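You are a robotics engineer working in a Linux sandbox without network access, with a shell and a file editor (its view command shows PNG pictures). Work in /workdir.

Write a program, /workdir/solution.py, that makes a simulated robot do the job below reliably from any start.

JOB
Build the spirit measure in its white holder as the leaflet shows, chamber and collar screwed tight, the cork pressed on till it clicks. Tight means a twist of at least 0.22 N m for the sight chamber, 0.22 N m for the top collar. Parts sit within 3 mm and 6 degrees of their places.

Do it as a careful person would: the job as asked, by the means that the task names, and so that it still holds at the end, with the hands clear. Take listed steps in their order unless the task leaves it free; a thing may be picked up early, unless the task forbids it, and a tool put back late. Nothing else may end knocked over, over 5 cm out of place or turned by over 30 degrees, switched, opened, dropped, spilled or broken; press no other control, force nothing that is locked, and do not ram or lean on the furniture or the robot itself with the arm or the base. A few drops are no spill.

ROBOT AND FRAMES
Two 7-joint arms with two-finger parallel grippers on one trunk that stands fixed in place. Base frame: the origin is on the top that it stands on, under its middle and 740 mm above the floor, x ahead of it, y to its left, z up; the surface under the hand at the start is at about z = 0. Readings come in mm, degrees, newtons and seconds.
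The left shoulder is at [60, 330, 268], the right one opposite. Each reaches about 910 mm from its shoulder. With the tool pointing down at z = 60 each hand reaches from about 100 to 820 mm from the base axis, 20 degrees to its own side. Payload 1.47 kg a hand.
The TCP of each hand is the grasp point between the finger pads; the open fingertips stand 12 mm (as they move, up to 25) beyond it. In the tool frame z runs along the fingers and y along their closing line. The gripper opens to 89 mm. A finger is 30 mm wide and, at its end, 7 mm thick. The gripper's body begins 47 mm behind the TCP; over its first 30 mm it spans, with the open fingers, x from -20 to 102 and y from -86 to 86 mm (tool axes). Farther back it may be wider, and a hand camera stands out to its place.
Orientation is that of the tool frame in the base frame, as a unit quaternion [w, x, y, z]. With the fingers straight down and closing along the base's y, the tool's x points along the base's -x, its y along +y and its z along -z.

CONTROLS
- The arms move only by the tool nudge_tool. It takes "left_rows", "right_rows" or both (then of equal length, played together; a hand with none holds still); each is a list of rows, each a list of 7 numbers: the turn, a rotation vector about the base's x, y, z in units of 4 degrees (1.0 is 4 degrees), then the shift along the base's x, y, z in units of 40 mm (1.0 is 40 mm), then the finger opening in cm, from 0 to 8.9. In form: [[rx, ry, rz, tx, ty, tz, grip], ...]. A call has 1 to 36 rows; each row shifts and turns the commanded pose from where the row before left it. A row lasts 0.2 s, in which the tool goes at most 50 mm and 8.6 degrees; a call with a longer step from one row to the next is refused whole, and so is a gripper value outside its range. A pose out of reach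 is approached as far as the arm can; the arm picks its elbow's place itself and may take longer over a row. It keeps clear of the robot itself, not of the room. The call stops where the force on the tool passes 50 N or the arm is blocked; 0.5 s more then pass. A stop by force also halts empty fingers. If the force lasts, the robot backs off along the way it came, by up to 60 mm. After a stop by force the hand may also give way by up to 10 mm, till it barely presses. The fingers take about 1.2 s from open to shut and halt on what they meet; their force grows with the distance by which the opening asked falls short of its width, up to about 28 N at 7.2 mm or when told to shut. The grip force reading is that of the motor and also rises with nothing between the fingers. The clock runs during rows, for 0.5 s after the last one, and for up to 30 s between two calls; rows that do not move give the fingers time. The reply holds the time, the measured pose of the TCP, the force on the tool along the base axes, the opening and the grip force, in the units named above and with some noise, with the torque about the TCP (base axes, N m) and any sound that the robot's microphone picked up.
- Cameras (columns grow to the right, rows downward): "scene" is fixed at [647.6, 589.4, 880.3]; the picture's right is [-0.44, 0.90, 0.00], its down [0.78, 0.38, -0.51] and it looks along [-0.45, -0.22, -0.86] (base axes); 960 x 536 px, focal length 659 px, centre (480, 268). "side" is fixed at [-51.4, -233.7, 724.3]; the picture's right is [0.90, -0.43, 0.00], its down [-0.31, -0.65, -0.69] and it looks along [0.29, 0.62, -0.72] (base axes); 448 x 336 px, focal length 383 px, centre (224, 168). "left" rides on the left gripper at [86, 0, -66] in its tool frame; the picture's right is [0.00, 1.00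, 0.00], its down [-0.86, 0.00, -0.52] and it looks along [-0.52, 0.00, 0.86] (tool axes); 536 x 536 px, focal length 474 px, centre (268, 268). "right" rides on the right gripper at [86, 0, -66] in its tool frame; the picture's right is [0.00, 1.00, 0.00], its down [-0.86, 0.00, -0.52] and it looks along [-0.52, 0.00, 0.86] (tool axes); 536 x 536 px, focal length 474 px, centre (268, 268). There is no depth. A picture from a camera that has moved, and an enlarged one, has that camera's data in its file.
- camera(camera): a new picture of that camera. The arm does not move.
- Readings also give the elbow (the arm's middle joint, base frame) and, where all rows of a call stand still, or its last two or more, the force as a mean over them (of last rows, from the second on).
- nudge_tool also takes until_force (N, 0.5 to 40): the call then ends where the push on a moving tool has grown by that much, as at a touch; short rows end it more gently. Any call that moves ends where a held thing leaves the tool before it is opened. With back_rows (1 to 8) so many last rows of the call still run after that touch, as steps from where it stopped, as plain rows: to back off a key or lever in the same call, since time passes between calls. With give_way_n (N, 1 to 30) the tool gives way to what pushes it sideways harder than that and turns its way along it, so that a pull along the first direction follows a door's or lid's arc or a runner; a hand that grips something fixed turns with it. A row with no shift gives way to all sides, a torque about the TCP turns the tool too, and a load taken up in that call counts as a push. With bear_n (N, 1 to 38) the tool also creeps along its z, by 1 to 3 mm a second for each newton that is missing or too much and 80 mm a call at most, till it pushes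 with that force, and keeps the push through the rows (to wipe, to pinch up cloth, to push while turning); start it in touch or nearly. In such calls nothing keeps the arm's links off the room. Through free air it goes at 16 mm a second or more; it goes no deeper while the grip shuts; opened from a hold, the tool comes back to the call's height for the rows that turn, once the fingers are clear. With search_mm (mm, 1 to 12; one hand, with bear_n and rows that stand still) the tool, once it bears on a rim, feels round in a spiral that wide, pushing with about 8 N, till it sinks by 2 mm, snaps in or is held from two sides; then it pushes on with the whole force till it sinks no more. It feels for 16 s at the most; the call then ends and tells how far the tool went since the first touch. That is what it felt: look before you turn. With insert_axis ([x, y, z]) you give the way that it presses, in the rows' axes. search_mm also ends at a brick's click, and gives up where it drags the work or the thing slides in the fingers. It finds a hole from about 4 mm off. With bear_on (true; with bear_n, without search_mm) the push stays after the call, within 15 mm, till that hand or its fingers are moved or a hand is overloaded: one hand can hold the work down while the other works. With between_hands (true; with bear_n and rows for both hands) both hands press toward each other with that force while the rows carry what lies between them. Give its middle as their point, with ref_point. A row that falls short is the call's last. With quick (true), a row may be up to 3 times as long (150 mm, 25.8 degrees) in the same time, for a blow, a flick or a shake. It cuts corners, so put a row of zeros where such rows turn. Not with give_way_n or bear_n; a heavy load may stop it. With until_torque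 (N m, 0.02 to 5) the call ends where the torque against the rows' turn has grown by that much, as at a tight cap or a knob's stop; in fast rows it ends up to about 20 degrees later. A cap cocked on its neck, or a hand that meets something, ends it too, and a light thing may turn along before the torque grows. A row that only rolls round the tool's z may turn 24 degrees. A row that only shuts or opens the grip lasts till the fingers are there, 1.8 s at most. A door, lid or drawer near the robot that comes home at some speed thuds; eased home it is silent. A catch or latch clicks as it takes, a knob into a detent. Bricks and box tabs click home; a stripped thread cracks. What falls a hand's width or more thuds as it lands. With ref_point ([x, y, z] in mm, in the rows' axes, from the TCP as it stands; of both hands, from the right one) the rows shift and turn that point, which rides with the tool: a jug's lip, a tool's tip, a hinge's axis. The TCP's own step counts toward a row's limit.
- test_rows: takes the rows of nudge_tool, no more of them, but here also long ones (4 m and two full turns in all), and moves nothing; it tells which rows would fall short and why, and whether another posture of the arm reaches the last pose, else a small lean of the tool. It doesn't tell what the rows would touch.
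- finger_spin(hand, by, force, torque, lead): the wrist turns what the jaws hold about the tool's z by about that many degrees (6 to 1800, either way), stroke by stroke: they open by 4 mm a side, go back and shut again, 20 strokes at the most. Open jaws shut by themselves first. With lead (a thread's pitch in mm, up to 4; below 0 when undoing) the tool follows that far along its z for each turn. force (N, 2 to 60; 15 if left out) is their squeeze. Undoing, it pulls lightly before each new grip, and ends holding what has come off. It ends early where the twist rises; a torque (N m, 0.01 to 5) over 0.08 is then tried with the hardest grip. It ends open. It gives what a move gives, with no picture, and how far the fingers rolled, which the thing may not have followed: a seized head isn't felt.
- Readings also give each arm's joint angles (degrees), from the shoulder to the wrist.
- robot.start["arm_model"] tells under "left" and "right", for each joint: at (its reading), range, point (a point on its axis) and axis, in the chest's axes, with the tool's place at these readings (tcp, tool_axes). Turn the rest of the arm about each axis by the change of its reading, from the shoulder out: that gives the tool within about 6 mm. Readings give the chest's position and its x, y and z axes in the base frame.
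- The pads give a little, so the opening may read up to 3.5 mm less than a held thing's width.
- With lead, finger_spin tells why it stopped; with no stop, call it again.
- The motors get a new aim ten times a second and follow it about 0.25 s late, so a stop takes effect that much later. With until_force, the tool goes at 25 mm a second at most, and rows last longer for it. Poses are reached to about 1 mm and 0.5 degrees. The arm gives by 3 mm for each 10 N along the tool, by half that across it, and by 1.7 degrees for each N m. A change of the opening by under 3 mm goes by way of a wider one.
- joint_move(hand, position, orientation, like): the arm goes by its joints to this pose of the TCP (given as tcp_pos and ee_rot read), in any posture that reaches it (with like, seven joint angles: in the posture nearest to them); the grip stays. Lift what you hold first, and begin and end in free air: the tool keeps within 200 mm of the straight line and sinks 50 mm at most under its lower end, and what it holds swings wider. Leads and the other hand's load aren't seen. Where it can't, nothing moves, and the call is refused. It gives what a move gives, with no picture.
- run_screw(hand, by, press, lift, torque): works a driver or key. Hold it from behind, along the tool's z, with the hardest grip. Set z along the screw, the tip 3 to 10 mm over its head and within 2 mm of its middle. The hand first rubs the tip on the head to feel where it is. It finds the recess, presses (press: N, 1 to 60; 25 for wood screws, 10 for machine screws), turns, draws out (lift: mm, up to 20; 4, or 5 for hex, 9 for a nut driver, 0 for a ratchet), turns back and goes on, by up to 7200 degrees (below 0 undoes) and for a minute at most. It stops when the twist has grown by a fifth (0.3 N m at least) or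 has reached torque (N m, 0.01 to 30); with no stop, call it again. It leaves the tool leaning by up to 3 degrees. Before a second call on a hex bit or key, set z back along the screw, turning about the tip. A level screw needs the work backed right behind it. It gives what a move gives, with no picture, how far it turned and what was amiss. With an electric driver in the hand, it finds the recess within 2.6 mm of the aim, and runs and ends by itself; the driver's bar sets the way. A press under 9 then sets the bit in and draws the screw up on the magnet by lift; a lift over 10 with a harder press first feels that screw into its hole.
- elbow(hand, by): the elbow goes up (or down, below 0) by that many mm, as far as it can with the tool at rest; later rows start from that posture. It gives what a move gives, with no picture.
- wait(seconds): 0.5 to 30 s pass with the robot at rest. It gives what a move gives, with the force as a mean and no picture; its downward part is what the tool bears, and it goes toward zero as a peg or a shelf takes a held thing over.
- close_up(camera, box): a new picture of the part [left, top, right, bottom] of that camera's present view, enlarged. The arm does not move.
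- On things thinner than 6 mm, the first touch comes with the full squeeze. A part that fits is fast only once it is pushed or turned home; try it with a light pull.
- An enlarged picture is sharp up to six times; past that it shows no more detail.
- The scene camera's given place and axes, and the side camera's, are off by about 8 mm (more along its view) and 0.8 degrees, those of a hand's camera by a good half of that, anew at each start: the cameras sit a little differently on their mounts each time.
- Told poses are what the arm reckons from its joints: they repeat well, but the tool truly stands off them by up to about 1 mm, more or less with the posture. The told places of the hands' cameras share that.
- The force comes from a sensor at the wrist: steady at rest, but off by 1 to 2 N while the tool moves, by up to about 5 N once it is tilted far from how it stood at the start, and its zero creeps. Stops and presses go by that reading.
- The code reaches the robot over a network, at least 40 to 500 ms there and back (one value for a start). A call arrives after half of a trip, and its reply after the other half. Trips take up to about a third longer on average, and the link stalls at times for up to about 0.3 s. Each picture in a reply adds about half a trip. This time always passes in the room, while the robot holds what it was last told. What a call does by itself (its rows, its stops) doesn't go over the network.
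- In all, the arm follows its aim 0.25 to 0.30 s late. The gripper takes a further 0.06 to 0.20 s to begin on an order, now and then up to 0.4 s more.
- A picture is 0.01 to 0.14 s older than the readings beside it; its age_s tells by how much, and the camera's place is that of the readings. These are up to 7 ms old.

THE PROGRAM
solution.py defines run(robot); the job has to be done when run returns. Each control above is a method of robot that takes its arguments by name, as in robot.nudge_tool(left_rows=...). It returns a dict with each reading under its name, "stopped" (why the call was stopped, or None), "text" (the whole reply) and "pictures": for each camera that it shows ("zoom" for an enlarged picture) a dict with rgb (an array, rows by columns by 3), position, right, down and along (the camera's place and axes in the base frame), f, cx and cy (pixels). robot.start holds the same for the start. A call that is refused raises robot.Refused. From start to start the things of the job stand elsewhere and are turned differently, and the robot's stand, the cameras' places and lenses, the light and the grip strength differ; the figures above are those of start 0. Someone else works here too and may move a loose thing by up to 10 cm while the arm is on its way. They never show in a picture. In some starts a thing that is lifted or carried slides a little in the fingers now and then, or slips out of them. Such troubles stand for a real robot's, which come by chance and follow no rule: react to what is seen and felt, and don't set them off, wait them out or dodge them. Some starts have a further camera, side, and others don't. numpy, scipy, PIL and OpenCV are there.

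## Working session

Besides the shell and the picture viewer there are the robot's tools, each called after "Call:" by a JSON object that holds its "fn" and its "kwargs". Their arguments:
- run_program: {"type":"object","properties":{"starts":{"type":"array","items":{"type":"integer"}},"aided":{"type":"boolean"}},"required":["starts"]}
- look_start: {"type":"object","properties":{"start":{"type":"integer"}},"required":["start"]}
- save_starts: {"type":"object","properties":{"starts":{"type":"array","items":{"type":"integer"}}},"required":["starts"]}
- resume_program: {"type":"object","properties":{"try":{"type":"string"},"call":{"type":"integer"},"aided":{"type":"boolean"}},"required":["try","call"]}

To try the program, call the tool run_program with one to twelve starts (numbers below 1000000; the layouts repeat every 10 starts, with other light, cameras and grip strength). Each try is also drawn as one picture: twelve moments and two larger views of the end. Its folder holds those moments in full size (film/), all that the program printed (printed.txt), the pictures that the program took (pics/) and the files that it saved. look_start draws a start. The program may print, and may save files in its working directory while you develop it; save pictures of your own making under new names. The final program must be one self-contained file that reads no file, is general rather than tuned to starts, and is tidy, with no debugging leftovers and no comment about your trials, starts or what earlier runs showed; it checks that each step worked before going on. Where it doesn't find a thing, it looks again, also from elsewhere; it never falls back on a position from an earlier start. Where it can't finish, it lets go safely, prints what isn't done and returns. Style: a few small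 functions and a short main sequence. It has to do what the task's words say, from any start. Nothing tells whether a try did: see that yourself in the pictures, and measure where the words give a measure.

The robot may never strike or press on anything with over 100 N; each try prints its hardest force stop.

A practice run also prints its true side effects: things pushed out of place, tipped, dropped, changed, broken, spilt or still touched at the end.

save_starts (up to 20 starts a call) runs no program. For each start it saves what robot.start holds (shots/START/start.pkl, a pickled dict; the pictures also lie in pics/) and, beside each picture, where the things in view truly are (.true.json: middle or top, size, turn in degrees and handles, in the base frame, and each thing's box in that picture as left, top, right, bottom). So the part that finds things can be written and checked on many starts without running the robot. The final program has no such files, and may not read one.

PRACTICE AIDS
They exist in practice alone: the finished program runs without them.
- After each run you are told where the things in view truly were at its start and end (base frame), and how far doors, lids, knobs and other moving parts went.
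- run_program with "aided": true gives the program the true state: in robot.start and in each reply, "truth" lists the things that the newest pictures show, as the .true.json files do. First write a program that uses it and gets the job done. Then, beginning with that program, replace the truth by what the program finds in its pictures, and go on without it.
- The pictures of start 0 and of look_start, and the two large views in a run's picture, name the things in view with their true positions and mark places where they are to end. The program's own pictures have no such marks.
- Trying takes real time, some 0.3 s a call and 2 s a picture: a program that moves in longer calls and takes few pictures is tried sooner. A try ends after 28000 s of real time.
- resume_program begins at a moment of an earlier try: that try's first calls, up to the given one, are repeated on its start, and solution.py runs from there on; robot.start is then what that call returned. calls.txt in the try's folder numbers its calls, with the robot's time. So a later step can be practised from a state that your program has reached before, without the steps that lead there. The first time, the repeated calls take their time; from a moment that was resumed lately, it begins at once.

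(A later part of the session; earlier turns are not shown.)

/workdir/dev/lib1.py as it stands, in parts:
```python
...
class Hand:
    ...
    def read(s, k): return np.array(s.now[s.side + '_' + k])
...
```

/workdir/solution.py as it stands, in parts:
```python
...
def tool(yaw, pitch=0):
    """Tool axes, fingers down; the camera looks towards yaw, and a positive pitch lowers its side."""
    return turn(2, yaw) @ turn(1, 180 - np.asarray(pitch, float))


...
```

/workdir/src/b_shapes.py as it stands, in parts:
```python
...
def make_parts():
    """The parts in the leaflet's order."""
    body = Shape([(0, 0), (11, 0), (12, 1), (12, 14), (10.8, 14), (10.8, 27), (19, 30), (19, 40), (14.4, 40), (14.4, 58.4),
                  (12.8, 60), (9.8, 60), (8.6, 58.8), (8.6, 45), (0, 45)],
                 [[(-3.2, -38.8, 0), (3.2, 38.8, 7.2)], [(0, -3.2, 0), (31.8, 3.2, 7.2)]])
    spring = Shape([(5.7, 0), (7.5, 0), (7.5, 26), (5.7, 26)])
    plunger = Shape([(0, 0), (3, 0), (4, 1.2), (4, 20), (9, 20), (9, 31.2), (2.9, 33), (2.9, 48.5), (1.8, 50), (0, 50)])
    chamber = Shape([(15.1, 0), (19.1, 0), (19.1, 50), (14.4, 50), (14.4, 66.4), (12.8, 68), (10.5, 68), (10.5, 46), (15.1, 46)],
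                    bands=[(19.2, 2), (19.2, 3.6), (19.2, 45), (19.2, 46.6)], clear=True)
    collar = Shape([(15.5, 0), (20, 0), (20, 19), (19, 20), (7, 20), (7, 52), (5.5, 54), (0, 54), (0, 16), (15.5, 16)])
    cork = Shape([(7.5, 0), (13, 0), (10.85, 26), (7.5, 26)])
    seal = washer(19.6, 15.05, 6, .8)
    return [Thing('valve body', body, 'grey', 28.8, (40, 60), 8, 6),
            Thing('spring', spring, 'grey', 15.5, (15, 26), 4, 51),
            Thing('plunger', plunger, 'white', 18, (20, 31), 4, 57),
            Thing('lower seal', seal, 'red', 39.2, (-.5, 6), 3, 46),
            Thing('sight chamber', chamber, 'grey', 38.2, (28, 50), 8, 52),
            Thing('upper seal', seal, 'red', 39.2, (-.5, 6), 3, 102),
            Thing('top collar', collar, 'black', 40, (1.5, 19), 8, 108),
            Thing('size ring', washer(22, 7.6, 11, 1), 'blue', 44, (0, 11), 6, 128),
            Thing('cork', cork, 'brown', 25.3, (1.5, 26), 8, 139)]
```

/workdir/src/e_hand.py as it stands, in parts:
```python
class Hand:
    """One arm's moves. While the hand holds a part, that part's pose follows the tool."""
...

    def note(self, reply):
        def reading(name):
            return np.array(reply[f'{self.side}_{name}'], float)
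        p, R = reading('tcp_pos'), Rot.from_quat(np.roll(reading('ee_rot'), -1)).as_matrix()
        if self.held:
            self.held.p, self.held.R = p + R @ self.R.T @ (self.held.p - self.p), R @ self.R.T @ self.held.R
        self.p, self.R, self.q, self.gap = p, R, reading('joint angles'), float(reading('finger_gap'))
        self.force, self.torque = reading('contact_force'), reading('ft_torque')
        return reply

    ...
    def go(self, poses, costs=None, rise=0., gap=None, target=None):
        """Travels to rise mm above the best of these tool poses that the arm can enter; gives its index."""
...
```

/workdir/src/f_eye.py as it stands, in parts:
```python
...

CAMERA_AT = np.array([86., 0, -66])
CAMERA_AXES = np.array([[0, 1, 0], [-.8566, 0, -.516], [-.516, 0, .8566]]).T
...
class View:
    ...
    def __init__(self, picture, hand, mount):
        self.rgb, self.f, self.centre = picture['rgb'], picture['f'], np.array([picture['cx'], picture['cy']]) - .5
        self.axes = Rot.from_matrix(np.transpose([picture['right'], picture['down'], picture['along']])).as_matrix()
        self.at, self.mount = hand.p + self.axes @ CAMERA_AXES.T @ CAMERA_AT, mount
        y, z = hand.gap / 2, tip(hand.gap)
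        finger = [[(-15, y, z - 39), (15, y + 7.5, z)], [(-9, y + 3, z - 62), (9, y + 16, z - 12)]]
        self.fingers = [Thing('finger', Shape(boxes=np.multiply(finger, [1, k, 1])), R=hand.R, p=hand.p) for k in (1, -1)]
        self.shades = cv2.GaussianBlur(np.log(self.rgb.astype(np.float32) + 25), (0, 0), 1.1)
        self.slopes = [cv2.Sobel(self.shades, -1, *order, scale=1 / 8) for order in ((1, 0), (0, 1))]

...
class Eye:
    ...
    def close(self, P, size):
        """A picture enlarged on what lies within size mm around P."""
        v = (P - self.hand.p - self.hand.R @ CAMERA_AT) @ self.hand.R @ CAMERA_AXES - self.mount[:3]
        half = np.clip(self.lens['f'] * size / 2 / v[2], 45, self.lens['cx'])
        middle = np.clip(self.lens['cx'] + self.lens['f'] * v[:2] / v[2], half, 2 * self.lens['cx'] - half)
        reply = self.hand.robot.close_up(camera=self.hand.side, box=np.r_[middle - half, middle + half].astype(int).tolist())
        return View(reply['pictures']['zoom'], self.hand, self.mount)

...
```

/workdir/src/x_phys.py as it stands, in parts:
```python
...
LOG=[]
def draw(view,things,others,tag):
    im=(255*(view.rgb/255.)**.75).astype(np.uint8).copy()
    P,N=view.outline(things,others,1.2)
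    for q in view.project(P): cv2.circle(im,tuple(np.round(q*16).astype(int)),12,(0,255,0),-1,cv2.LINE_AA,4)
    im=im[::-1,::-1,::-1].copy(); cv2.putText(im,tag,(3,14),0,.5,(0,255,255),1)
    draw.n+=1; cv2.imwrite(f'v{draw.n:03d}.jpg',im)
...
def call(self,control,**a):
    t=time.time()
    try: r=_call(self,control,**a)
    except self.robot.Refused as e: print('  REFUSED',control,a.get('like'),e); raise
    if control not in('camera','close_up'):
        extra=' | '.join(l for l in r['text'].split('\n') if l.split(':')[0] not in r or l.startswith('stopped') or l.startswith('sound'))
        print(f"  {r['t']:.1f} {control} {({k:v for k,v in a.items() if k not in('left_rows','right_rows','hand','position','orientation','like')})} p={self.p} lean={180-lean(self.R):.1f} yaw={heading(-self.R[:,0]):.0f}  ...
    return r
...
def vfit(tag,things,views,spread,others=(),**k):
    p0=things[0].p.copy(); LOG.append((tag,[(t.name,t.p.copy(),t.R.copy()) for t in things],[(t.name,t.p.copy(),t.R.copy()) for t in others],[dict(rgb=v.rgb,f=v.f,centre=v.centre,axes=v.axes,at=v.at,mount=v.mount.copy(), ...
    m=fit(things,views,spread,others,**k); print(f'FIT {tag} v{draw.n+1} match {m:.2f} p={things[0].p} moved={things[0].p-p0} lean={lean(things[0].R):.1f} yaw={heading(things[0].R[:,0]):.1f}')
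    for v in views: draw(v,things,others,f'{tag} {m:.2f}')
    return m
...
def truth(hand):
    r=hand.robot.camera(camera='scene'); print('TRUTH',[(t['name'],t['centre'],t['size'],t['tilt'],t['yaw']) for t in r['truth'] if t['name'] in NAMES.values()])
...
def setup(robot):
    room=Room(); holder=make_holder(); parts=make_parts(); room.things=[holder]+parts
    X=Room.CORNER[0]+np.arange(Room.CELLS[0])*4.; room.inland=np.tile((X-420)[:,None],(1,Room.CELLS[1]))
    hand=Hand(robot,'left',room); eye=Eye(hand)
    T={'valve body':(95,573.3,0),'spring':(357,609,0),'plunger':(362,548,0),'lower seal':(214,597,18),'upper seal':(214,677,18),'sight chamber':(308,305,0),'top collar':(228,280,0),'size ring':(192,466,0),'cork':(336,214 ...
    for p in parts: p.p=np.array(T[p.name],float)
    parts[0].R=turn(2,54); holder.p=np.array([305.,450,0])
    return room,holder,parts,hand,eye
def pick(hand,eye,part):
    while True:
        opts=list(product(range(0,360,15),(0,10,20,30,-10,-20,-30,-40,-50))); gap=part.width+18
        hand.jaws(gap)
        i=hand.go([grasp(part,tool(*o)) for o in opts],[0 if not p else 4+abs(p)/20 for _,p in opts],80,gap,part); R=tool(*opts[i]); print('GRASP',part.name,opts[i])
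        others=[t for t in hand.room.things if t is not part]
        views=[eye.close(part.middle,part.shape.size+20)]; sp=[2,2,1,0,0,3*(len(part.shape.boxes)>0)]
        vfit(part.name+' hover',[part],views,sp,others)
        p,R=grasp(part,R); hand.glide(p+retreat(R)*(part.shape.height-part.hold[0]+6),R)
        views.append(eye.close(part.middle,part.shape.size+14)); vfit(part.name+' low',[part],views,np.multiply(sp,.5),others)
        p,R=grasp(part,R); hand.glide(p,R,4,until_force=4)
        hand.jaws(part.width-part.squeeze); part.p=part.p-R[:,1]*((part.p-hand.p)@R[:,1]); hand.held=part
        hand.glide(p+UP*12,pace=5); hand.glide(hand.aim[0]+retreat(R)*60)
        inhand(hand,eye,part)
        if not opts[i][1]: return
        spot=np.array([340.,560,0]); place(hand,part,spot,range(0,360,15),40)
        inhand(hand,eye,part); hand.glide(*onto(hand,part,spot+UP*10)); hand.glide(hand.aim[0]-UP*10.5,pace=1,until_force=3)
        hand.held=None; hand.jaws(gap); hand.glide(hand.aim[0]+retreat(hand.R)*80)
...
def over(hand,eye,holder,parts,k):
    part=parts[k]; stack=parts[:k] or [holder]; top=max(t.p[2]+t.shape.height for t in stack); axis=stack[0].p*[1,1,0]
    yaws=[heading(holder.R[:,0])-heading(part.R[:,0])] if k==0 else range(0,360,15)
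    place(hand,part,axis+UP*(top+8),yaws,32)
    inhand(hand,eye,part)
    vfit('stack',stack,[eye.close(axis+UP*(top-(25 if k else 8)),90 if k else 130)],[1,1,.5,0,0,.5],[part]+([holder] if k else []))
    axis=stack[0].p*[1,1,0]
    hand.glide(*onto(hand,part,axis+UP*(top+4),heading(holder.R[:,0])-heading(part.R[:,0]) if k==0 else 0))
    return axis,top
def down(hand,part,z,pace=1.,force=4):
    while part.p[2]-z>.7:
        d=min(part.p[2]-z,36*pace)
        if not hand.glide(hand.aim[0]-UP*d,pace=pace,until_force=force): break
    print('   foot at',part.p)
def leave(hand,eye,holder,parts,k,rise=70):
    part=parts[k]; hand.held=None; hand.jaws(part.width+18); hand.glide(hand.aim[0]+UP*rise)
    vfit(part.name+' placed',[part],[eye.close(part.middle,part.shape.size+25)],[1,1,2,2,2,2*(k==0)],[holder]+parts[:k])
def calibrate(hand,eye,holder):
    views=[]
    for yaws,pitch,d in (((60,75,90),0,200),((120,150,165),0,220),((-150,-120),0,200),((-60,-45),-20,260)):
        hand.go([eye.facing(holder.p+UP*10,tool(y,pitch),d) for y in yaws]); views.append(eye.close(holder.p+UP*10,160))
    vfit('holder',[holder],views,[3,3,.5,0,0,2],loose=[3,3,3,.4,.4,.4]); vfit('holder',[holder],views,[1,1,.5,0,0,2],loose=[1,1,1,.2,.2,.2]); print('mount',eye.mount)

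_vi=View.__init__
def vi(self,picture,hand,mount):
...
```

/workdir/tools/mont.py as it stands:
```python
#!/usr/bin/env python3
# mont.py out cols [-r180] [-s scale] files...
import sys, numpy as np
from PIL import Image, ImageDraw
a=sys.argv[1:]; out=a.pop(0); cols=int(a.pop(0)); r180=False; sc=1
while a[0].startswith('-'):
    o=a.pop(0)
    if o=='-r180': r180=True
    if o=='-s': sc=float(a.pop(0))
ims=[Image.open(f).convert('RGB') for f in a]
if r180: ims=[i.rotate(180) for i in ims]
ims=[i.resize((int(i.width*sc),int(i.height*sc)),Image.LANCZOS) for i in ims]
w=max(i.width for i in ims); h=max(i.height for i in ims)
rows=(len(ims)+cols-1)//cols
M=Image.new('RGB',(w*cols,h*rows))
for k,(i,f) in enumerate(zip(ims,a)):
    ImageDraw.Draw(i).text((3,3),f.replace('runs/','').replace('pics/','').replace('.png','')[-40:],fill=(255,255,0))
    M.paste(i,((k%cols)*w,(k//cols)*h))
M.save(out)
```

View /tmp/m1.jpg

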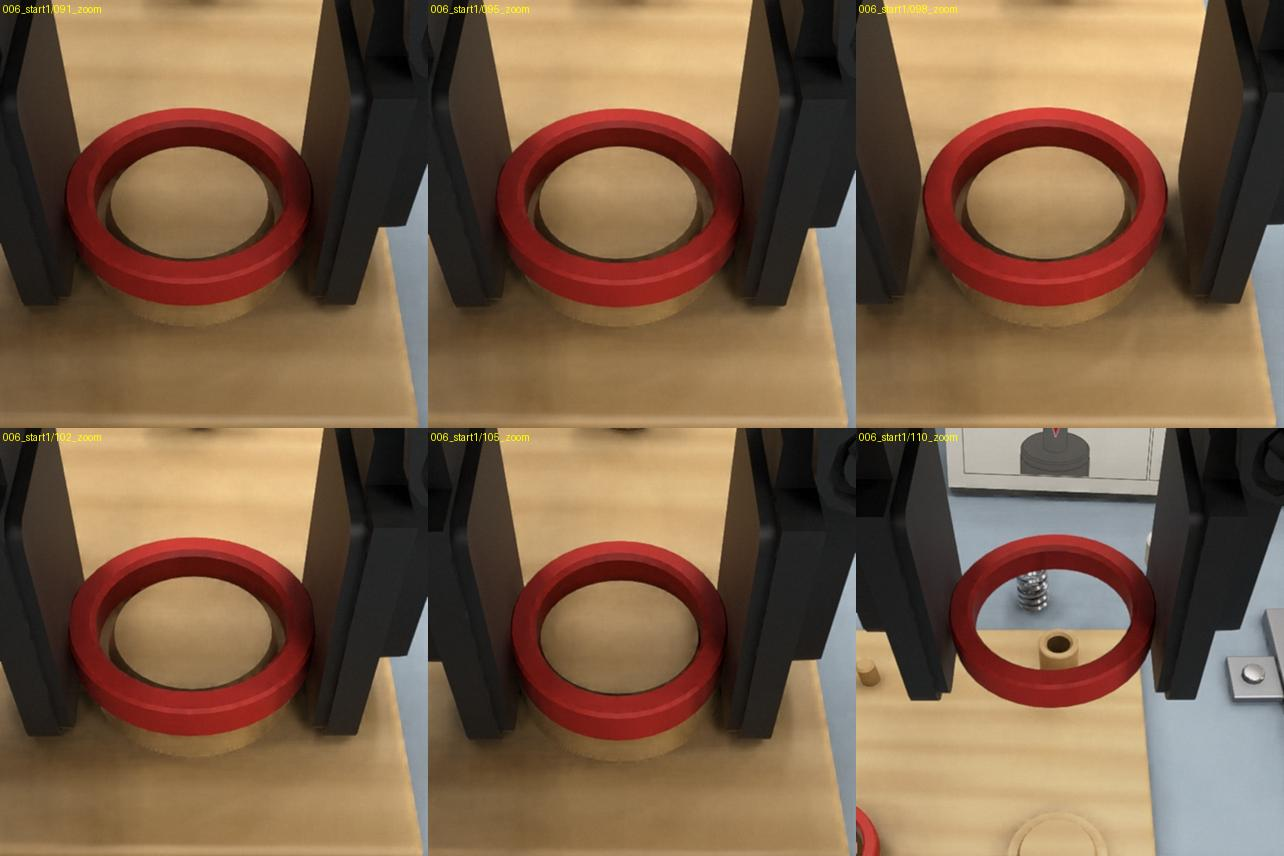

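```bash
cd /workdir; python3 - <<'E'
import re
s=open('src/f_eye.py').read()
s=s.replace("CAMERA_AT = np.array([86., 0, -66])","CAMERA_AT = np.array([85.8, 0, -65.8])")
s=s.replace("""        self.at, self.mount = hand.p + self.axes @ CAMERA_AXES.T @ CAMERA_AT, mount
""","""        self.at, self.mount = np.array(picture['position'], float), mount
        R = Rot.from_matrix(self.axes @ CAMERA_AXES.T).as_matrix()
        hand.stands(self.at - R @ CAMERA_AT, R)
""")
open('src/f_eye.py','w').write(s)
s=open('src/e_hand.py').read()
s=s.replace("""    def note(self, reply):
        def reading(name):
            return np.array(reply[f'{self.side}_{name}'], float)
        p, R = reading('tcp_pos'), Rot.from_quat(np.roll(reading('ee_rot'), -1)).as_matrix()
        if self.held:
            self.held.p, self.held.R = p + R @ self.R.T @ (self.held.p - self.p), R @ self.R.T @ self.held.R
        self.p, self.R, self.q, self.gap = p, R, reading('joint angles'), float(reading('finger_gap'))
""","""    def stands(self, p, R):
        if self.held:
            self.held.p, self.held.R = p + R @ self.R.T @ (self.held.p - self.p), R @ self.R.T @ self.held.R
        self.p, self.R = p, R

    def note(self, reply):
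        def reading(name):
            return np.array(reply[f'{self.side}_{name}'], float)
        self.stands(reading('tcp_pos'), Rot.from_quat(np.roll(reading('ee_rot'), -1)).as_matrix())
        self.q, self.gap = reading('joint angles'), float(reading('finger_gap'))
""")
open('src/e_hand.py','w').write(s)
s=open('src/b_shapes.py').read()
s=s.replace("39.2, (-.5, 6), 3,","39.2, (-5, 6), 2.2,")
open('src/b_shapes.py','w').write(s)
s=open('src/x_phys.py').read()
s=s[:s.index('_vi=View')]
s=s.replace("[3,3,.5,0,0,2],loose","[3,3,0,0,0,2],loose").replace("[1,1,.5,0,0,2],loose","[1,1,0,0,0,2],loose")
s=s.replace("views.append(eye.close(part.middle,part.shape.size+14)); vfit(part.name+' low',[part],views,np.multiply(sp,.5),others)","vfit(part.name+' low',[part],[eye.close(part.middle,part.shape.size+14)],np.multiply(sp,[.5,.5,0,0,0,.5]),others)")
s=s.replace("sp=[2,2,1,0,0,","sp=[2,2,0,0,0,").replace("[1,1,.5,0,0,.5],[part]","[1,1,0,0,0,.5],[part]")
s+='''
def save(tag,room,hand,eye):
    print('STATE',tag,'t',hand.t)
    pickle.dump(dict(things=[(t.p,t.R) for t in room.things],held=hand.held and hand.held.name,grip=hand.grip,aim=hand.aim,mount=eye.mount,start={k:v for k,v in hand.robot.start.items()}),open(f'state_{tag}.pkl','wb'))
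def restore(robot,path):
    S=pickle.load(open(path,'rb')); robot.start.update({k:v for k,v in S['start'].items() if k not in robot.start or k=='pictures'})
    room,holder,parts,hand,eye=setup(robot); hand.call('wait',seconds=.5)
    for t,(p,R) in zip(room.things,S['things']):
        t.p,t.R=p,R
        if t.name==S['held']: hand.held=t
    hand.grip,hand.aim=S['grip'],S['aim']; eye.mount[:]=S['mount']
    return room,holder,parts,hand,eye
_note=Hand.note
def note(self,r): self.t=r['t']; return _note(self,r)
Hand.note=note
'''
open('src/x_phys.py','w').write(s)
E
cat > src/y1.py <<'E'
def seal_down(hand,eye,parts,k):
    part=parts[k]; z0=parts[k-1].p[2]+parts[k-1].shape.height-18 if k==5 else 46
    for z in (z0+21,z0+16,z0+11,z0+6.5):
        down(hand,part,z,1 if z<z0+20 else 3); draw(eye.close(part.middle,70),[part],parts[:k],'seal at %d'%z)
    part.p[2]=z0
def screw(hand,eye,holder,parts,k):
    part=parts[k]; down(hand,part,part.seat+20,3); down(hand,part,part.seat); 
    draw(eye.close(part.middle,100),[part],parts[:k],'down'); truth(hand); save('on%d'%k,hand.room,hand,eye)
    hand.held=None
    for i in range(6):
        r=hand.robot.finger_spin(hand='left',by=360,force=15,torque=.3,lead=3); hand.note(r); print('SPIN',r['text']); hand.aim=hand.p,hand.R; hand.grip=hand.gap
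        truth(hand)
        vfit('spun',[part],[eye.close(part.middle,100)],[.5,.5,3,1,1,0],parts[:k])
        if 'twist' in r['text'] : break
def run(robot):
    room,holder,parts,hand,eye=setup(robot)
    try:
        right=Hand(robot,'right',room); right.go([(np.array([330.,-520,400]),tool(y)) for y in (90,120,150,180)]); hand.note(right.call('wait',seconds=.5))
        calibrate(hand,eye,holder)
        for k in range(5):
            part=parts[k]; pick(hand,eye,part); over(hand,eye,holder,parts,k); save('over%d'%k,room,hand,eye)
            if k<3: down(hand,part,part.seat-(1.5 if k==0 else 0))
            elif k in(3,5): seal_down(hand,eye,parts,k)
            elif k in(4,6): screw(hand,eye,holder,parts,k)
            leave(hand,eye,holder,parts,k); truth(hand); save('done%d'%k,room,hand,eye)
    finally:
        pickle.dump(LOG,open('log.pkl','wb'))
E
cat src/[a-f]_*.py src/x_phys.py src/y1.py > solution.py; python3 -c "import solution"
```

```text
(no output)
```

Call:
{"fn": "run_program", "kwargs": {"starts": [1], "aided": true}}

```text
start 1: the program ran to its end; ended at 283 s after 150 calls; force stops 0; side effects: none; picture: runs/011_start1/film.png
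truly, at the start (base frame, mm): valve body middle [99.0, 578.0, 30.0], turned -36.0 degrees; valve spring middle [357.0, 609.0, 13.0], turned -84.0 degrees; plunger middle [362.0, 548.0, 25.0], turned 141.0 degrees; chamber seal middle [214.0, 677.0, 21.0], turned 0.0 degrees; chamber seal middle [214.0, 597.0, 21.0], turned 0.0 degrees; size ring middle [192.0, 466.0, 6.0], turned 9.0 degrees; sight chamber middle [308.0, 305.0, 34.0], turned -45.0 degrees; top collar middle [228.0, 280.0, 27.0], turned 27.0 degrees; bottle cork middle [336.0, 214.0, 13.0], turned -36.0 degrees; shaker leaflet middle [559.0, -130.0, 133.0], turned -90.0 degrees; shaker mat middle [255.0, 85.0, 3.0], turned -90.0 degrees; drying board middle [254.0, 637.0, 16.0], turned -90.0 degrees; small shaker middle [250.0, -103.0, 68.0], turned -90.0 degrees; linen organiser middle [152.0, 960.0, 18.0], turned -180.0 degrees; divider middle [380.0, 795.0, 34.0], turned 180.0 degrees; measure leaflet middle [522.0, 441.0, 133.0], turned -94.0 degrees
truly, at the end (base frame, mm): valve body middle [311.0, 450.0, 36.0], turned -90.0 degrees; valve spring middle [306.0, 450.0, 67.0], turned -107.0 degrees; plunger middle [313.0, 450.0, 85.0], turned 84.0 degrees; chamber seal middle [214.0, 677.0, 21.0], turned 0.0 degrees; chamber seal middle [301.0, 450.0, 65.0], turned -58.0 degrees; size ring middle [192.0, 466.0, 6.0], turned 9.0 degrees; sight chamber middle [332.0, 449.0, 97.0], turned 104.0 degrees; top collar middle [228.0, 280.0, 27.0], turned 27.0 degrees; bottle cork middle [336.0, 214.0, 13.0], turned -36.0 degrees; measure leaflet middle [522.0, 441.0, 133.0], turned -94.0 degrees; drying board middle [254.0, 637.0, 16.0], turned -90.0 degrees; divider middle [380.0, 795.0, 34.0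], turned 180.0 degrees; grip block middle [335.0, -330.0, 61.0], turned -90.0 degrees; mixing ball middle [335.0, -408.0, 26.0], turned 0.0 degrees; divider rest middle [380.0, 795.0, 10.0], turned 180.0 degrees; shaker mat middle [255.0, 85.0, 3.0], turned -90.0 degrees
 1.0, -0.015, -0.003]
left_contact_force: [-0.9, 0.0, 0.4]
left_mean force: [-0.84, 0.0, 0.37]
left_ft_torque: [-0.02, -0.07, -0.01]
left_finger_gap: 0.0
left_gripper_force: 22.8
left_joint angles: [-8.9, -33.3, -19.0, 163.2, -14.6, 49.6, -17.2]
left_elbow: [-60.0, 327.9, 540.0]
right_tcp_pos: [330.3, -519.6, 399.5]
right_ee_rot: [0.002, 1.0, 0.001, 0.0]
right_contact_force: [0.1, 0.1, -0.2]
right_mean force: [-0.02, -0.08, -0.16]
right_ft_torque: [-0.02, 0.02, 0.0]
right_finger_gap: 88.8
right_gripper_force: 0.1
right_joint angles: [-32.9, -26.8, -1.4, 114.2, -0.8, 92.5, -34.4]
right_elbow: [-12.1, -285.1, 552.9]
chest position: [-0.0, 0.1, 268.0]
chest axes: [[1.0, 0.0, 0.0], [0.0, 1.0, 0.0], [0.0, 0.0, 1.0]]
fingers rolled: 0.0
strokes: 0
stopped: the jaws are shut, and hold nothing
TRUTH [('valve body', [313.0, 451.0, 37.0], [78.0, 51.0, 60.0], 3, -90.0), ('valve spring', [310.0, 451.0, 68.0], [16.0, 15.0, 26.0], 18, -107.0), ('plunger', [318.0, 452.0, 85.0], [18.0, 18.0, 50.0], 30, 77.0), ('chamber seal', [214.0, 677.0, 21.0], [39.0, 39.0, 6.0], 0, 0.0), ('chamber seal', [305.0, 453.0, 67.0], [39.0, 39.0, 6.0], 14, -66.0), ('size ring', [192.0, 466.0, 6.0], [44.0, 44.0, 11.0], 0, 9.0), ('sight chamber', [339.0, 452.0, 96.0], [38.0, 38.0, 68.0], 49, 93.0), ('top collar', [228.0, 280.0, 27.0], [40.0, 40.0, 54.0], 0, 27.0), ('bottle cork', [336.0, 214.0, 13.0], [26.0, 26.0, 26.0], 0, -36.0)]
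FIT spun v48 match 0.22 p=[305.53 449.99  63.45] moved=[-1.13 -0.05 -2.22] lean=3.8 yaw=29.8
  279.6 nudge_tool {} p=[303.5 454.5 127.2] lean=0.6 yaw=178 gap=56.0 g=0.1 F=[-0.6  0.1 -0.3] T=[-0.02 -0.08 -0.02]   
  281.1 nudge_tool {} p=[303.8 454.3 197.6] lean=0.7 yaw=178 gap=56.0 g=0.0 F=[-0.6  0.2 -0.3] T=[-0.04 -0.09 -0.02]   
FIT sight chamber placed v49 match 0.17 p=[305.38 450.91  64.74] moved=[-0.16  0.92  1.29] lean=3.1 yaw=29.9
TRUTH [('valve body', [311.0, 450.0, 36.0], [78.0, 51.0, 60.0], 0, -90.0), ('valve spring', [306.0, 450.0, 67.0], [16.0, 15.0, 26.0], 15, -107.0), ('plunger', [313.0, 450.0, 85.0], [18.0, 18.0, 50.0], 25, 84.0), ('chamber seal', [214.0, 677.0, 21.0], [39.0, 39.0, 6.0], 0, 0.0), ('chamber seal', [301.0, 450.0, 65.0], [39.0, 39.0, 6.0], 17, -58.0), ('size ring', [192.0, 466.0, 6.0], [44.0, 44.0, 11.0], 0, 9.0), ('sight chamber', [332.0, 449.0, 97.0], [38.0, 38.0, 68.0], 43, 104.0), ('top collar', [228.0, 280.0, 27.0], [40.0, 40.0, 54.0], 0, 27.0), ('bottle cork', [336.0, 214.0, 13.0], [26.0, 26.0, 26.0], 0, -36.0)]
STATE done4 t 281.1
```

```bash
cd /workdir; grep -v -E '^(left_|right_|chest|t:)' runs/011_start1/printed.txt | sed -n '/GRASP lower seal/,$p' | cut -c1-330 | grep -v '^TRUTH' | head -90; grep -n '^TRUTH' runs/011_start1/printed.txt | cut -c1-420; grep FIT runs/011_start1/printed.txt | head -24
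```

```text
GRASP lower seal (345, 0)
FIT lower seal hover v27 match 0.70 p=[213.56 597.08  18.  ] moved=[-0.44  0.08 -0.  ] lean=0.0 yaw=0.0
  129.6 nudge_tool {} p=[214.2 596.4  55. ] lean=0.3 yaw=-15 gap=57.2 g=0.1 F=[-0.1  0.1  0.2] T=[-0.03 -0.01  0.  ]   
FIT lower seal low v28 match 0.65 p=[214.14 596.99  18.  ] moved=[ 0.58 -0.1  -0.  ] lean=0.0 yaw=0.0
  132.4 nudge_tool {'until_force': 4} p=[214.5 596.9  38.7] lean=0.2 yaw=-15 gap=57.2 g=0.1 F=[-0.2  0.2 -0.3] T=[-0.04 -0.03 -0.01]   
  134.0 nudge_tool {} p=[214.5 596.9  38.7] lean=0.2 yaw=-15 gap=37.2 g=0.4 F=[-0.1  0.4 -0.2] T=[-0.06 -0.02 -0.01]   
  135.6 nudge_tool {} p=[214.3 596.6  50.4] lean=0.2 yaw=-15 gap=37.2 g=0.4 F=[ 0.2  0.3 -0.2] T=[-0.05  0.03 -0.02]   
  137.1 nudge_tool {} p=[214.6 597.1 111.2] lean=0.1 yaw=-15 gap=37.6 g=0.4 F=[0.  0.1 0.1] T=[-0.01  0.   -0.01]   
FIT lower seal held v29 match 0.70 p=[216.51 596.43  87.58] moved=[ 2.29 -0.47 -2.44] lean=1.0 yaw=0.0
   in tool [-1.9   0.18 23.15]
  139.7 joint_move {} p=[304.  450.7 171.2] lean=1.1 yaw=-45 gap=37.2 g=0.6 F=[0.2 0.4 0. ] T=[-0.08  0.02 -0.01] q=[-28. -37.   2. 159.   0.  58. 109.] like [-27. -37.   1. 159.  -0.  58. 109.]  
FIT lower seal held v30 match 0.69 p=[305.16 449.94 147.79] moved=[ 0.12 -0.11 -0.74] lean=0.3 yaw=-29.9
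   in tool [-2.07  0.18 23.88]
FIT stack v31 match 0.65 p=[304.94 450.58   5.41] moved=[0.03 0.04 0.  ] lean=0.2 yaw=0.8
  143.1 nudge_tool {} p=[303.7 451.5 135.1] lean=0.8 yaw=-45 gap=37.6 g=0.9 F=[-0.1  0.3 -0.4] T=[-0.05 -0.01 -0.01]   
STATE over3 t 143.1
  147.1 nudge_tool {'until_force': 4} p=[303.9 451.7  92.5] lean=0.8 yaw=-45 gap=37.2 g=0.1 F=[-0.1  0.3 -0.1] T=[-0.05 -0.02  0.  ]   
  148.3 nudge_tool {'until_force': 4} p=[303.7 451.6  90.5] lean=0.8 yaw=-45 gap=37.2 g=0.0 F=[0.1 0.1 0.1] T=[-0.02  0.   -0.01]   
   foot at [305.09 450.51  66.59]
  150.8 nudge_tool {'until_force': 4} p=[304.  451.7  86.2] lean=0.8 yaw=-45 gap=37.2 g=0.0 F=[0.  0.3 0. ] T=[-0.06  0.   -0.01]   
   foot at [305.39 450.61  62.29]
  153.7 nudge_tool {'until_force': 4} p=[303.9 451.4  80.7] lean=0.7 yaw=-45 gap=37.2 g=0.7 F=[-0.2 -0.2  1. ] T=[-0.08  0.02  0.  ]   
   foot at [305.27 450.27  56.79]
  156.4 nudge_tool {'until_force': 4} p=[304.1 451.1  78.9] lean=0.7 yaw=-45 gap=37.2 g=0.6 F=[-0.4 -0.7  0. ] T=[-0.08 -0.02 -0.01]  stopped in row 5 (left hand): the force on the tool changed by as much as was asked; the commanded pose now lies on the row's line, as far along as the tool got stopped in row 5 (left hand): the f
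   foot at [305.47 449.97  54.99]
  158.6 nudge_tool {} p=[304.1 451.2  78.9] lean=0.7 yaw=-45 gap=57.2 g=0.1 F=[-0.3  0.4 -0.2] T=[-0.06 -0.06 -0.01]   
  160.2 nudge_tool {} p=[303.5 451.4 149.5] lean=0.9 yaw=-45 gap=57.2 g=0.0 F=[0.3 0.2 0. ] T=[-0.02  0.04 -0.01]   
FIT lower seal placed v36 match 0.32 p=[304.91 449.96  44.75] moved=[-0.74  0.1  -1.25] lean=2.5 yaw=-29.9
STATE done3 t 160.2
  163.3 nudge_tool {} p=[303.5 451.4 149.1] lean=1.0 yaw=-45 gap=56.4 g=0.1 F=[ 0.   0.3 -0.1] T=[-0.05  0.   -0.02]   
  166.0 joint_move {} p=[308.2 304.7 133.8] lean=0.1 yaw=-75 gap=56.4 g=0.0 F=[ 0.2  0.2 -0.1] T=[-0.05  0.01  0.  ] q=[  2. -40.   4. 167.   3.  53. 108.] like [  3. -39.   3. 167.   2.  52. 109.]  
GRASP sight chamber (285, 0)
FIT sight chamber hover v37 match 0.61 p=[308.7 305.3  -0. ] moved=[ 0.7  0.3 -0. ] lean=0.0 yaw=0.0
  168.6 nudge_tool {} p=[309.  305.1  99.7] lean=0.1 yaw=-75 gap=56.4 g=0.0 F=[-0.3  0.2  0.1] T=[-0.02 -0.06  0.  ]   
FIT sight chamber low v38 match 0.61 p=[308.7  305.23  -0.  ] moved=[ 0.   -0.07 -0.  ] lean=0.0 yaw=0.0
  172.7 nudge_tool {'until_force': 4} p=[309.1 305.4  53.8] lean=0.1 yaw=-75 gap=56.4 g=0.1 F=[-0.1  0.1 -0.2] T=[-0.03 -0.02  0.  ]   
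  174.9 nudge_tool {} p=[309.1 305.3  54. ] lean=0.1 yaw=-75 gap=37.6 g=21.7 F=[-0.2  0.2  0.2] T=[-0.07 -0.05 -0.01]   
  176.6 nudge_tool {} p=[308.9 305.1  66.6] lean=0.1 yaw=-75 gap=37.6 g=21.7 F=[ 0.2  0.2 -0.5] T=[-0.05  0.03  0.  ]   
  178.1 nudge_tool {} p=[308.5 305.2 126.1] lean=0.1 yaw=-75 gap=37.6 g=21.5 F=[-0.1  0.1 -0.5] T=[-0.02 -0.02 -0.01]   
FIT sight chamber held v39 match 0.64 p=[309.46 304.81  72.12] moved=[ 0.23 -0.6  -0.05] lean=0.2 yaw=-0.1
   in tool [-0.51  0.   54.05]
  180.9 joint_move {} p=[304.8 451.  202.1] lean=0.1 yaw=-45 gap=37.6 g=21.9 F=[-0.3  0.2  0. ] T=[-0.02 -0.04 -0.02] q=[-29. -40.   3. 155.   2.  64. 107.] like [-29. -40.   2. 155.   2.  64. 107.]  
FIT sight chamber held v40 match 0.62 p=[305.42 450.75 147.7 ] moved=[ 0.03 -0.01 -0.03] lean=0.1 yaw=29.8
   in tool [-0.54  0.01 54.08]
FIT stack v41 match 0.37 p=[304.89 450.67   5.41] moved=[-0.05  0.09 -0.  ] lean=0.2 yaw=0.7
  184.2 nudge_tool {} p=[304.  451.1 165.7] lean=0.2 yaw=-45 gap=37.6 g=21.9 F=[-0.3  0.4 -0.1] T=[-0.06 -0.06 -0.01]   
STATE over4 t 184.2
  187.9 nudge_tool {'until_force': 4} p=[304.6 451.2 126.8] lean=0.2 yaw=-45 gap=37.6 g=21.5 F=[-0.3  0.2 -0.4] T=[-0.04 -0.06 -0.02]   
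  189.1 nudge_tool {'until_force': 4} p=[304.9 451.3 126.3] lean=0.2 yaw=-45 gap=37.6 g=21.5 F=[0.1 0.3 0.4] T=[-0.06 -0.07  0.  ]   
   foot at [305.43 450.99  72.22]
  191.1 nudge_tool {'until_force': 4} p=[305.  451.5 125.4] lean=0.2 yaw=-45 gap=37.6 g=21.9 F=[0.2 0.1 0.1] T=[ 0.   -0.04 -0.01]  stopped in row 5 (left hand): the force on the tool changed by as much as was asked; the commanded pose now lies on the row's line, as far along as the tool got stopped in row 5 (left hand): the for
   foot at [305.53 451.19  71.32]
STATE on4 t 191.1
SPIN t: 216.5
fingers rolled: 310.0
strokes: 2
stopped: the grip shut on nothing
FIT spun v43 match 0.25 p=[308.46 450.29  67.77] moved=[ 2.94 -0.75 -3.39] lean=2.6 yaw=29.8
SPIN t: 231.2
fingers rolled: 11.0
strokes: 2
stopped: it turns too hard, or the strokes slip, at about 0.01 N m
FIT spun v44 match 0.24 p=[308.89 451.82  69.07] moved=[0.43 1.53 1.3 ] lean=1.7 yaw=29.8
SPIN t: 246.4
fingers rolled: 2.0
strokes: 2
stopped: it turns too hard, or the strokes slip, at about 0.01 N m
FIT spun v45 match 0.24 p=[307.7  450.89  69.88] moved=[-1.2  -0.94  0.81] lean=0.8 yaw=29.8
SPIN t: 250.4
fingers rolled: 0.0
strokes: 0
stopped: the jaws are shut, and hold nothing
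FIT spun v46 match 0.23 p=[308.22 449.85  69.52] moved=[ 0.52 -1.04 -0.36] lean=1.8 yaw=29.8
SPIN t: 272.3
fingers rolled: 160.0
strokes: 2
stopped: the grip shut on nothing
FIT spun v47 match 0.19 p=[306.66 450.04  65.67] moved=[-1.56  0.19 -3.85] lean=2.3 yaw=29.8
SPIN t: 276.1
fingers rolled: 0.0
strokes: 0
stopped: the jaws are shut, and hold nothing
FIT spun v48 match 0.22 p=[305.53 449.99  63.45] moved=[-1.13 -0.05 -2.22] lean=3.8 yaw=29.8
  279.6 nudge_tool {} p=[303.5 454.5 127.2] lean=0.6 yaw=178 gap=56.0 g=0.1 F=[-0.6  0.1 -0.3] T=[-0.02 -0.08 -0.02]   
  281.1 nudge_tool {} p=[303.8 454.3 197.6] lean=0.7 yaw=178 gap=56.0 g=0.0 F=[-0.6  0.2 -0.3] T=[-0.04 -0.09 -0.02]   
FIT sight chamber placed v49 match 0.17 p=[305.38 450.91  64.74] moved=[-0.16  0.92  1.29] lean=3.1 yaw=29.9
STATE done4 t 281.1
38:TRUTH [('valve body', [312.0, 450.0, 36.0], [78.0, 51.0, 60.0], 0, -90.0), ('valve spring', [357.0, 609.0, 13.0], [16.0, 15.0, 26.0], 0, -84.0), ('plunger', [362.0, 548.0, 25.0], [18.0, 18.0, 50.0], 0, 141.0), ('chamber seal', [214.0, 677.0, 21.0], [39.0, 39.0, 6.0], 0, 0.0), ('chamber seal', [214.0, 597.0, 21.0], [39.0, 39.0, 6.0], 0, 0.0), ('size ring', [192.0, 466.0, 6.0], [44.0, 44.0, 11.0], 0, 9.0), ('sight c
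63:TRUTH [('valve body', [311.0, 451.0, 36.0], [78.0, 51.0, 60.0], 0, -90.0), ('valve spring', [304.0, 451.0, 65.0], [16.0, 15.0, 26.0], 0, -99.0), ('plunger', [362.0, 548.0, 25.0], [18.0, 18.0, 50.0], 0, 141.0), ('chamber seal', [214.0, 677.0, 21.0], [39.0, 39.0, 6.0], 0, 0.0), ('chamber seal', [214.0, 597.0, 21.0], [39.0, 39.0, 6.0], 0, 0.0), ('size ring', [192.0, 466.0, 6.0], [44.0, 44.0, 11.0], 0, 9.0), ('sight c
88:TRUTH [('valve body', [311.0, 451.0, 36.0], [78.0, 51.0, 60.0], 0, -90.0), ('valve spring', [304.0, 451.0, 65.0], [16.0, 15.0, 26.0], 0, -99.0), ('plunger', [305.0, 451.0, 83.0], [18.0, 18.0, 50.0], 0, 127.0), ('chamber seal', [214.0, 677.0, 21.0], [39.0, 39.0, 6.0], 0, 0.0), ('chamber seal', [214.0, 597.0, 21.0], [39.0, 39.0, 6.0], 0, 0.0), ('size ring', [192.0, 466.0, 6.0], [44.0, 44.0, 11.0], 0, 9.0), ('sight c
120:TRUTH [('valve body', [312.0, 451.0, 36.0], [78.0, 51.0, 60.0], 0, -90.0), ('valve spring', [304.0, 450.0, 66.0], [16.0, 15.0, 26.0], 9, -103.0), ('plunger', [303.0, 449.0, 84.0], [18.0, 18.0, 50.0], 9, 123.0), ('chamber seal', [214.0, 677.0, 21.0], [39.0, 39.0, 6.0], 0, 0.0), ('chamber seal', [301.0, 449.0, 63.0], [39.0, 39.0, 6.0], 42, -33.0), ('size ring', [192.0, 466.0, 6.0], [44.0, 44.0, 11.0], 0, 9.0), ('si
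145:TRUTH [('valve body', [311.0, 451.0, 36.0], [78.0, 51.0, 60.0], 1, -90.0), ('valve spring', [304.0, 450.0, 66.0], [16.0, 15.0, 26.0], 6, -103.0), ('plunger', [304.0, 450.0, 84.0], [18.0, 18.0, 50.0], 6, 122.0), ('chamber seal', [214.0, 677.0, 21.0], [39.0, 39.0, 6.0], 0, 0.0), ('chamber seal', [301.0, 449.0, 62.0], [39.0, 39.0, 6.0], 40, -32.0), ('size ring', [192.0, 466.0, 6.0], [44.0, 44.0, 11.0], 0, 9.0), ('si
171:TRUTH [('valve body', [315.0, 451.0, 39.0], [78.0, 51.0, 60.0], 6, -90.0), ('valve spring', [313.0, 451.0, 69.0], [16.0, 15.0, 26.0], 22, -108.0), ('plunger', [323.0, 453.0, 86.0], [18.0, 18.0, 50.0], 34, 94.0), ('chamber seal', [214.0, 677.0, 21.0], [39.0, 39.0, 6.0], 0, 0.0), ('chamber seal', [308.0, 450.0, 69.0], [39.0, 39.0, 6.0], 7, -37.0), ('size ring', [192.0, 466.0, 6.0], [44.0, 44.0, 11.0], 0, 9.0), ('si
197:TRUTH [('valve body', [315.0, 452.0, 39.0], [78.0, 51.0, 60.0], 6, -90.0), ('valve spring', [313.0, 453.0, 69.0], [16.0, 15.0, 26.0], 21, -108.0), ('plunger', [322.0, 455.0, 86.0], [18.0, 18.0, 50.0], 33, 92.0), ('chamber seal', [214.0, 677.0, 21.0], [39.0, 39.0, 6.0], 0, 0.0), ('chamber seal', [307.0, 452.0, 69.0], [39.0, 39.0, 6.0], 7, -40.0), ('size ring', [192.0, 466.0, 6.0], [44.0, 44.0, 11.0], 0, 9.0), ('si
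223:TRUTH [('valve body', [314.0, 451.0, 38.0], [78.0, 51.0, 60.0], 4, -90.0), ('valve spring', [311.0, 452.0, 69.0], [16.0, 15.0, 26.0], 20, -107.0), ('plunger', [321.0, 452.0, 85.0], [18.0, 18.0, 50.0], 32, 86.0), ('chamber seal', [214.0, 677.0, 21.0], [39.0, 39.0, 6.0], 0, 0.0), ('chamber seal', [306.0, 451.0, 69.0], [39.0, 39.0, 6.0], 7, -44.0), ('size ring', [192.0, 466.0, 6.0], [44.0, 44.0, 11.0], 0, 9.0), ('si
249:TRUTH [('valve body', [313.0, 449.0, 37.0], [78.0, 51.0, 60.0], 3, -90.0), ('valve spring', [310.0, 448.0, 68.0], [16.0, 15.0, 26.0], 18, -107.0), ('plunger', [318.0, 447.0, 85.0], [18.0, 18.0, 50.0], 29, 85.0), ('chamber seal', [214.0, 677.0, 21.0], [39.0, 39.0, 6.0], 0, 0.0), ('chamber seal', [304.0, 448.0, 68.0], [39.0, 39.0, 6.0], 10, -45.0), ('size ring', [192.0, 466.0, 6.0], [44.0, 44.0, 11.0], 0, 9.0), ('s
275:TRUTH [('valve body', [313.0, 451.0, 37.0], [78.0, 51.0, 60.0], 3, -90.0), ('valve spring', [310.0, 451.0, 68.0], [16.0, 15.0, 26.0], 18, -107.0), ('plunger', [318.0, 451.0, 85.0], [18.0, 18.0, 50.0], 30, 77.0), ('chamber seal', [214.0, 677.0, 21.0], [39.0, 39.0, 6.0], 0, 0.0), ('chamber seal', [305.0, 453.0, 67.0], [39.0, 39.0, 6.0], 14, -66.0), ('size ring', [192.0, 466.0, 6.0], [44.0, 44.0, 11.0], 0, 9.0), ('s
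301:TRUTH [('valve body', [313.0, 451.0, 37.0], [78.0, 51.0, 60.0], 3, -90.0), ('valve spring', [310.0, 451.0, 68.0], [16.0, 15.0, 26.0], 18, -107.0), ('plunger', [318.0, 452.0, 85.0], [18.0, 18.0, 50.0], 30, 77.0), ('chamber seal', [214.0, 677.0, 21.0], [39.0, 39.0, 6.0], 0, 0.0), ('chamber seal', [305.0, 453.0, 67.0], [39.0, 39.0, 6.0], 14, -66.0), ('size ring', [192.0, 466.0, 6.0], [44.0, 44.0, 11.0], 0, 9.0), ('s
306:TRUTH [('valve body', [311.0, 450.0, 36.0], [78.0, 51.0, 60.0], 0, -90.0), ('valve spring', [306.0, 450.0, 67.0], [16.0, 15.0, 26.0], 15, -107.0), ('plunger', [313.0, 450.0, 85.0], [18.0, 18.0, 50.0], 25, 84.0), ('chamber seal', [214.0, 677.0, 21.0], [39.0, 39.0, 6.0], 0, 0.0), ('chamber seal', [301.0, 450.0, 65.0], [39.0, 39.0, 6.0], 17, -58.0), ('size ring', [192.0, 466.0, 6.0], [44.0, 44.0, 11.0], 0, 9.0), ('s
FIT holder v1 match 0.71 p=[305.09 450.42   0.  ] moved=[0.09 0.42 0.  ] lean=0.0 yaw=0.3
FIT holder v5 match 0.71 p=[305.09 450.42   0.  ] moved=[-0.  0.  0.] lean=0.0 yaw=0.3
FIT valve body hover v9 match 0.59 p=[ 95.22 572.86  -0.  ] moved=[ 0.22 -0.44 -0.  ] lean=0.0 yaw=54.3
FIT valve body low v10 match 0.58 p=[ 95.28 572.92   0.  ] moved=[0.06 0.06 0.  ] lean=0.0 yaw=54.2
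FIT valve body held v11 match 0.72 p=[ 95.19 572.51  71.83] moved=[0.08 0.15 0.1 ] lean=0.2 yaw=54.3
FIT valve body held v12 match 0.71 p=[304.93 450.53  58.88] moved=[-0.14  0.07  0.13] lean=0.1 yaw=0.4
FIT stack v13 match 0.66 p=[305.14 449.97   0.  ] moved=[ 0.05 -0.45 -0.  ] lean=0.0 yaw=0.3
FIT valve body placed v14 match 0.64 p=[305.23 449.68   5.41] moved=[-0.28 -0.32 -0.71] lean=0.2 yaw=0.6
FIT spring hover v15 match 0.46 p=[356.12 609.35  -0.  ] moved=[-0.88  0.35 -0.  ] lean=0.0 yaw=-0.0
FIT spring low v16 match 0.43 p=[355.86 609.69  -0.  ] moved=[-0.26  0.34 -0.  ] lean=0.0 yaw=0.0
FIT spring held v17 match 0.43 p=[358.89 608.64  70.7 ] moved=[ 2.72 -1.47 -1.11] lean=3.5 yaw=0.1
FIT spring held v18 match 0.47 p=[306.48 448.81 104.81] moved=[ 0.35 -0.17 -0.55] lean=0.4 yaw=-14.9
FIT stack v19 match 0.58 p=[305.38 449.87   5.41] moved=[0.14 0.18 0.  ] lean=0.2 yaw=0.7
FIT spring placed v20 match 0.56 p=[306.24 449.13  48.3 ] moved=[ 0.63 -0.52 -2.15] lean=2.0 yaw=-14.9
FIT plunger hover v21 match 0.72 p=[361.63 548.34  -0.  ] moved=[-0.37  0.34 -0.  ] lean=0.0 yaw=0.0
FIT plunger low v22 match 0.70 p=[362.05 548.25   0.  ] moved=[ 0.42 -0.08  0.  ] lean=0.0 yaw=0.0
FIT plunger held v23 match 0.61 p=[363.09 547.43  70.72] moved=[ 1.1  -0.88 -0.99] lean=0.9 yaw=0.0
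FIT plunger held v24 match 0.62 p=[305.62 449.63 113.92] moved=[ 0.03 -0.1  -0.09] lean=0.2 yaw=-14.9
FIT stack v25 match 0.53 p=[304.92 450.54   5.41] moved=[-0.46  0.67  0.  ] lean=0.2 yaw=1.2
FIT plunger placed v26 match 0.70 p=[304.73 451.44  57.74] moved=[-0.84  1.43  0.74] lean=0.3 yaw=-15.0
FIT lower seal hover v27 match 0.70 p=[213.56 597.08  18.  ] moved=[-0.44  0.08 -0.  ] lean=0.0 yaw=0.0
FIT lower seal low v28 match 0.65 p=[214.14 596.99  18.  ] moved=[ 0.58 -0.1  -0.  ] lean=0.0 yaw=0.0
FIT lower seal held v29 match 0.70 p=[216.51 596.43  87.58] moved=[ 2.29 -0.47 -2.44] lean=1.0 yaw=0.0
FIT lower seal held v30 match 0.69 p=[305.16 449.94 147.79] moved=[ 0.12 -0.11 -0.74] lean=0.3 yaw=-29.9
```

```bash
cd /workdir; python3 tools/mont.py /tmp/m1.jpg 3 -s 0.8 runs/011_start1/v0{29,30,31,32,33,34,35,36,42}.jpg
```

```text
(no output)
```

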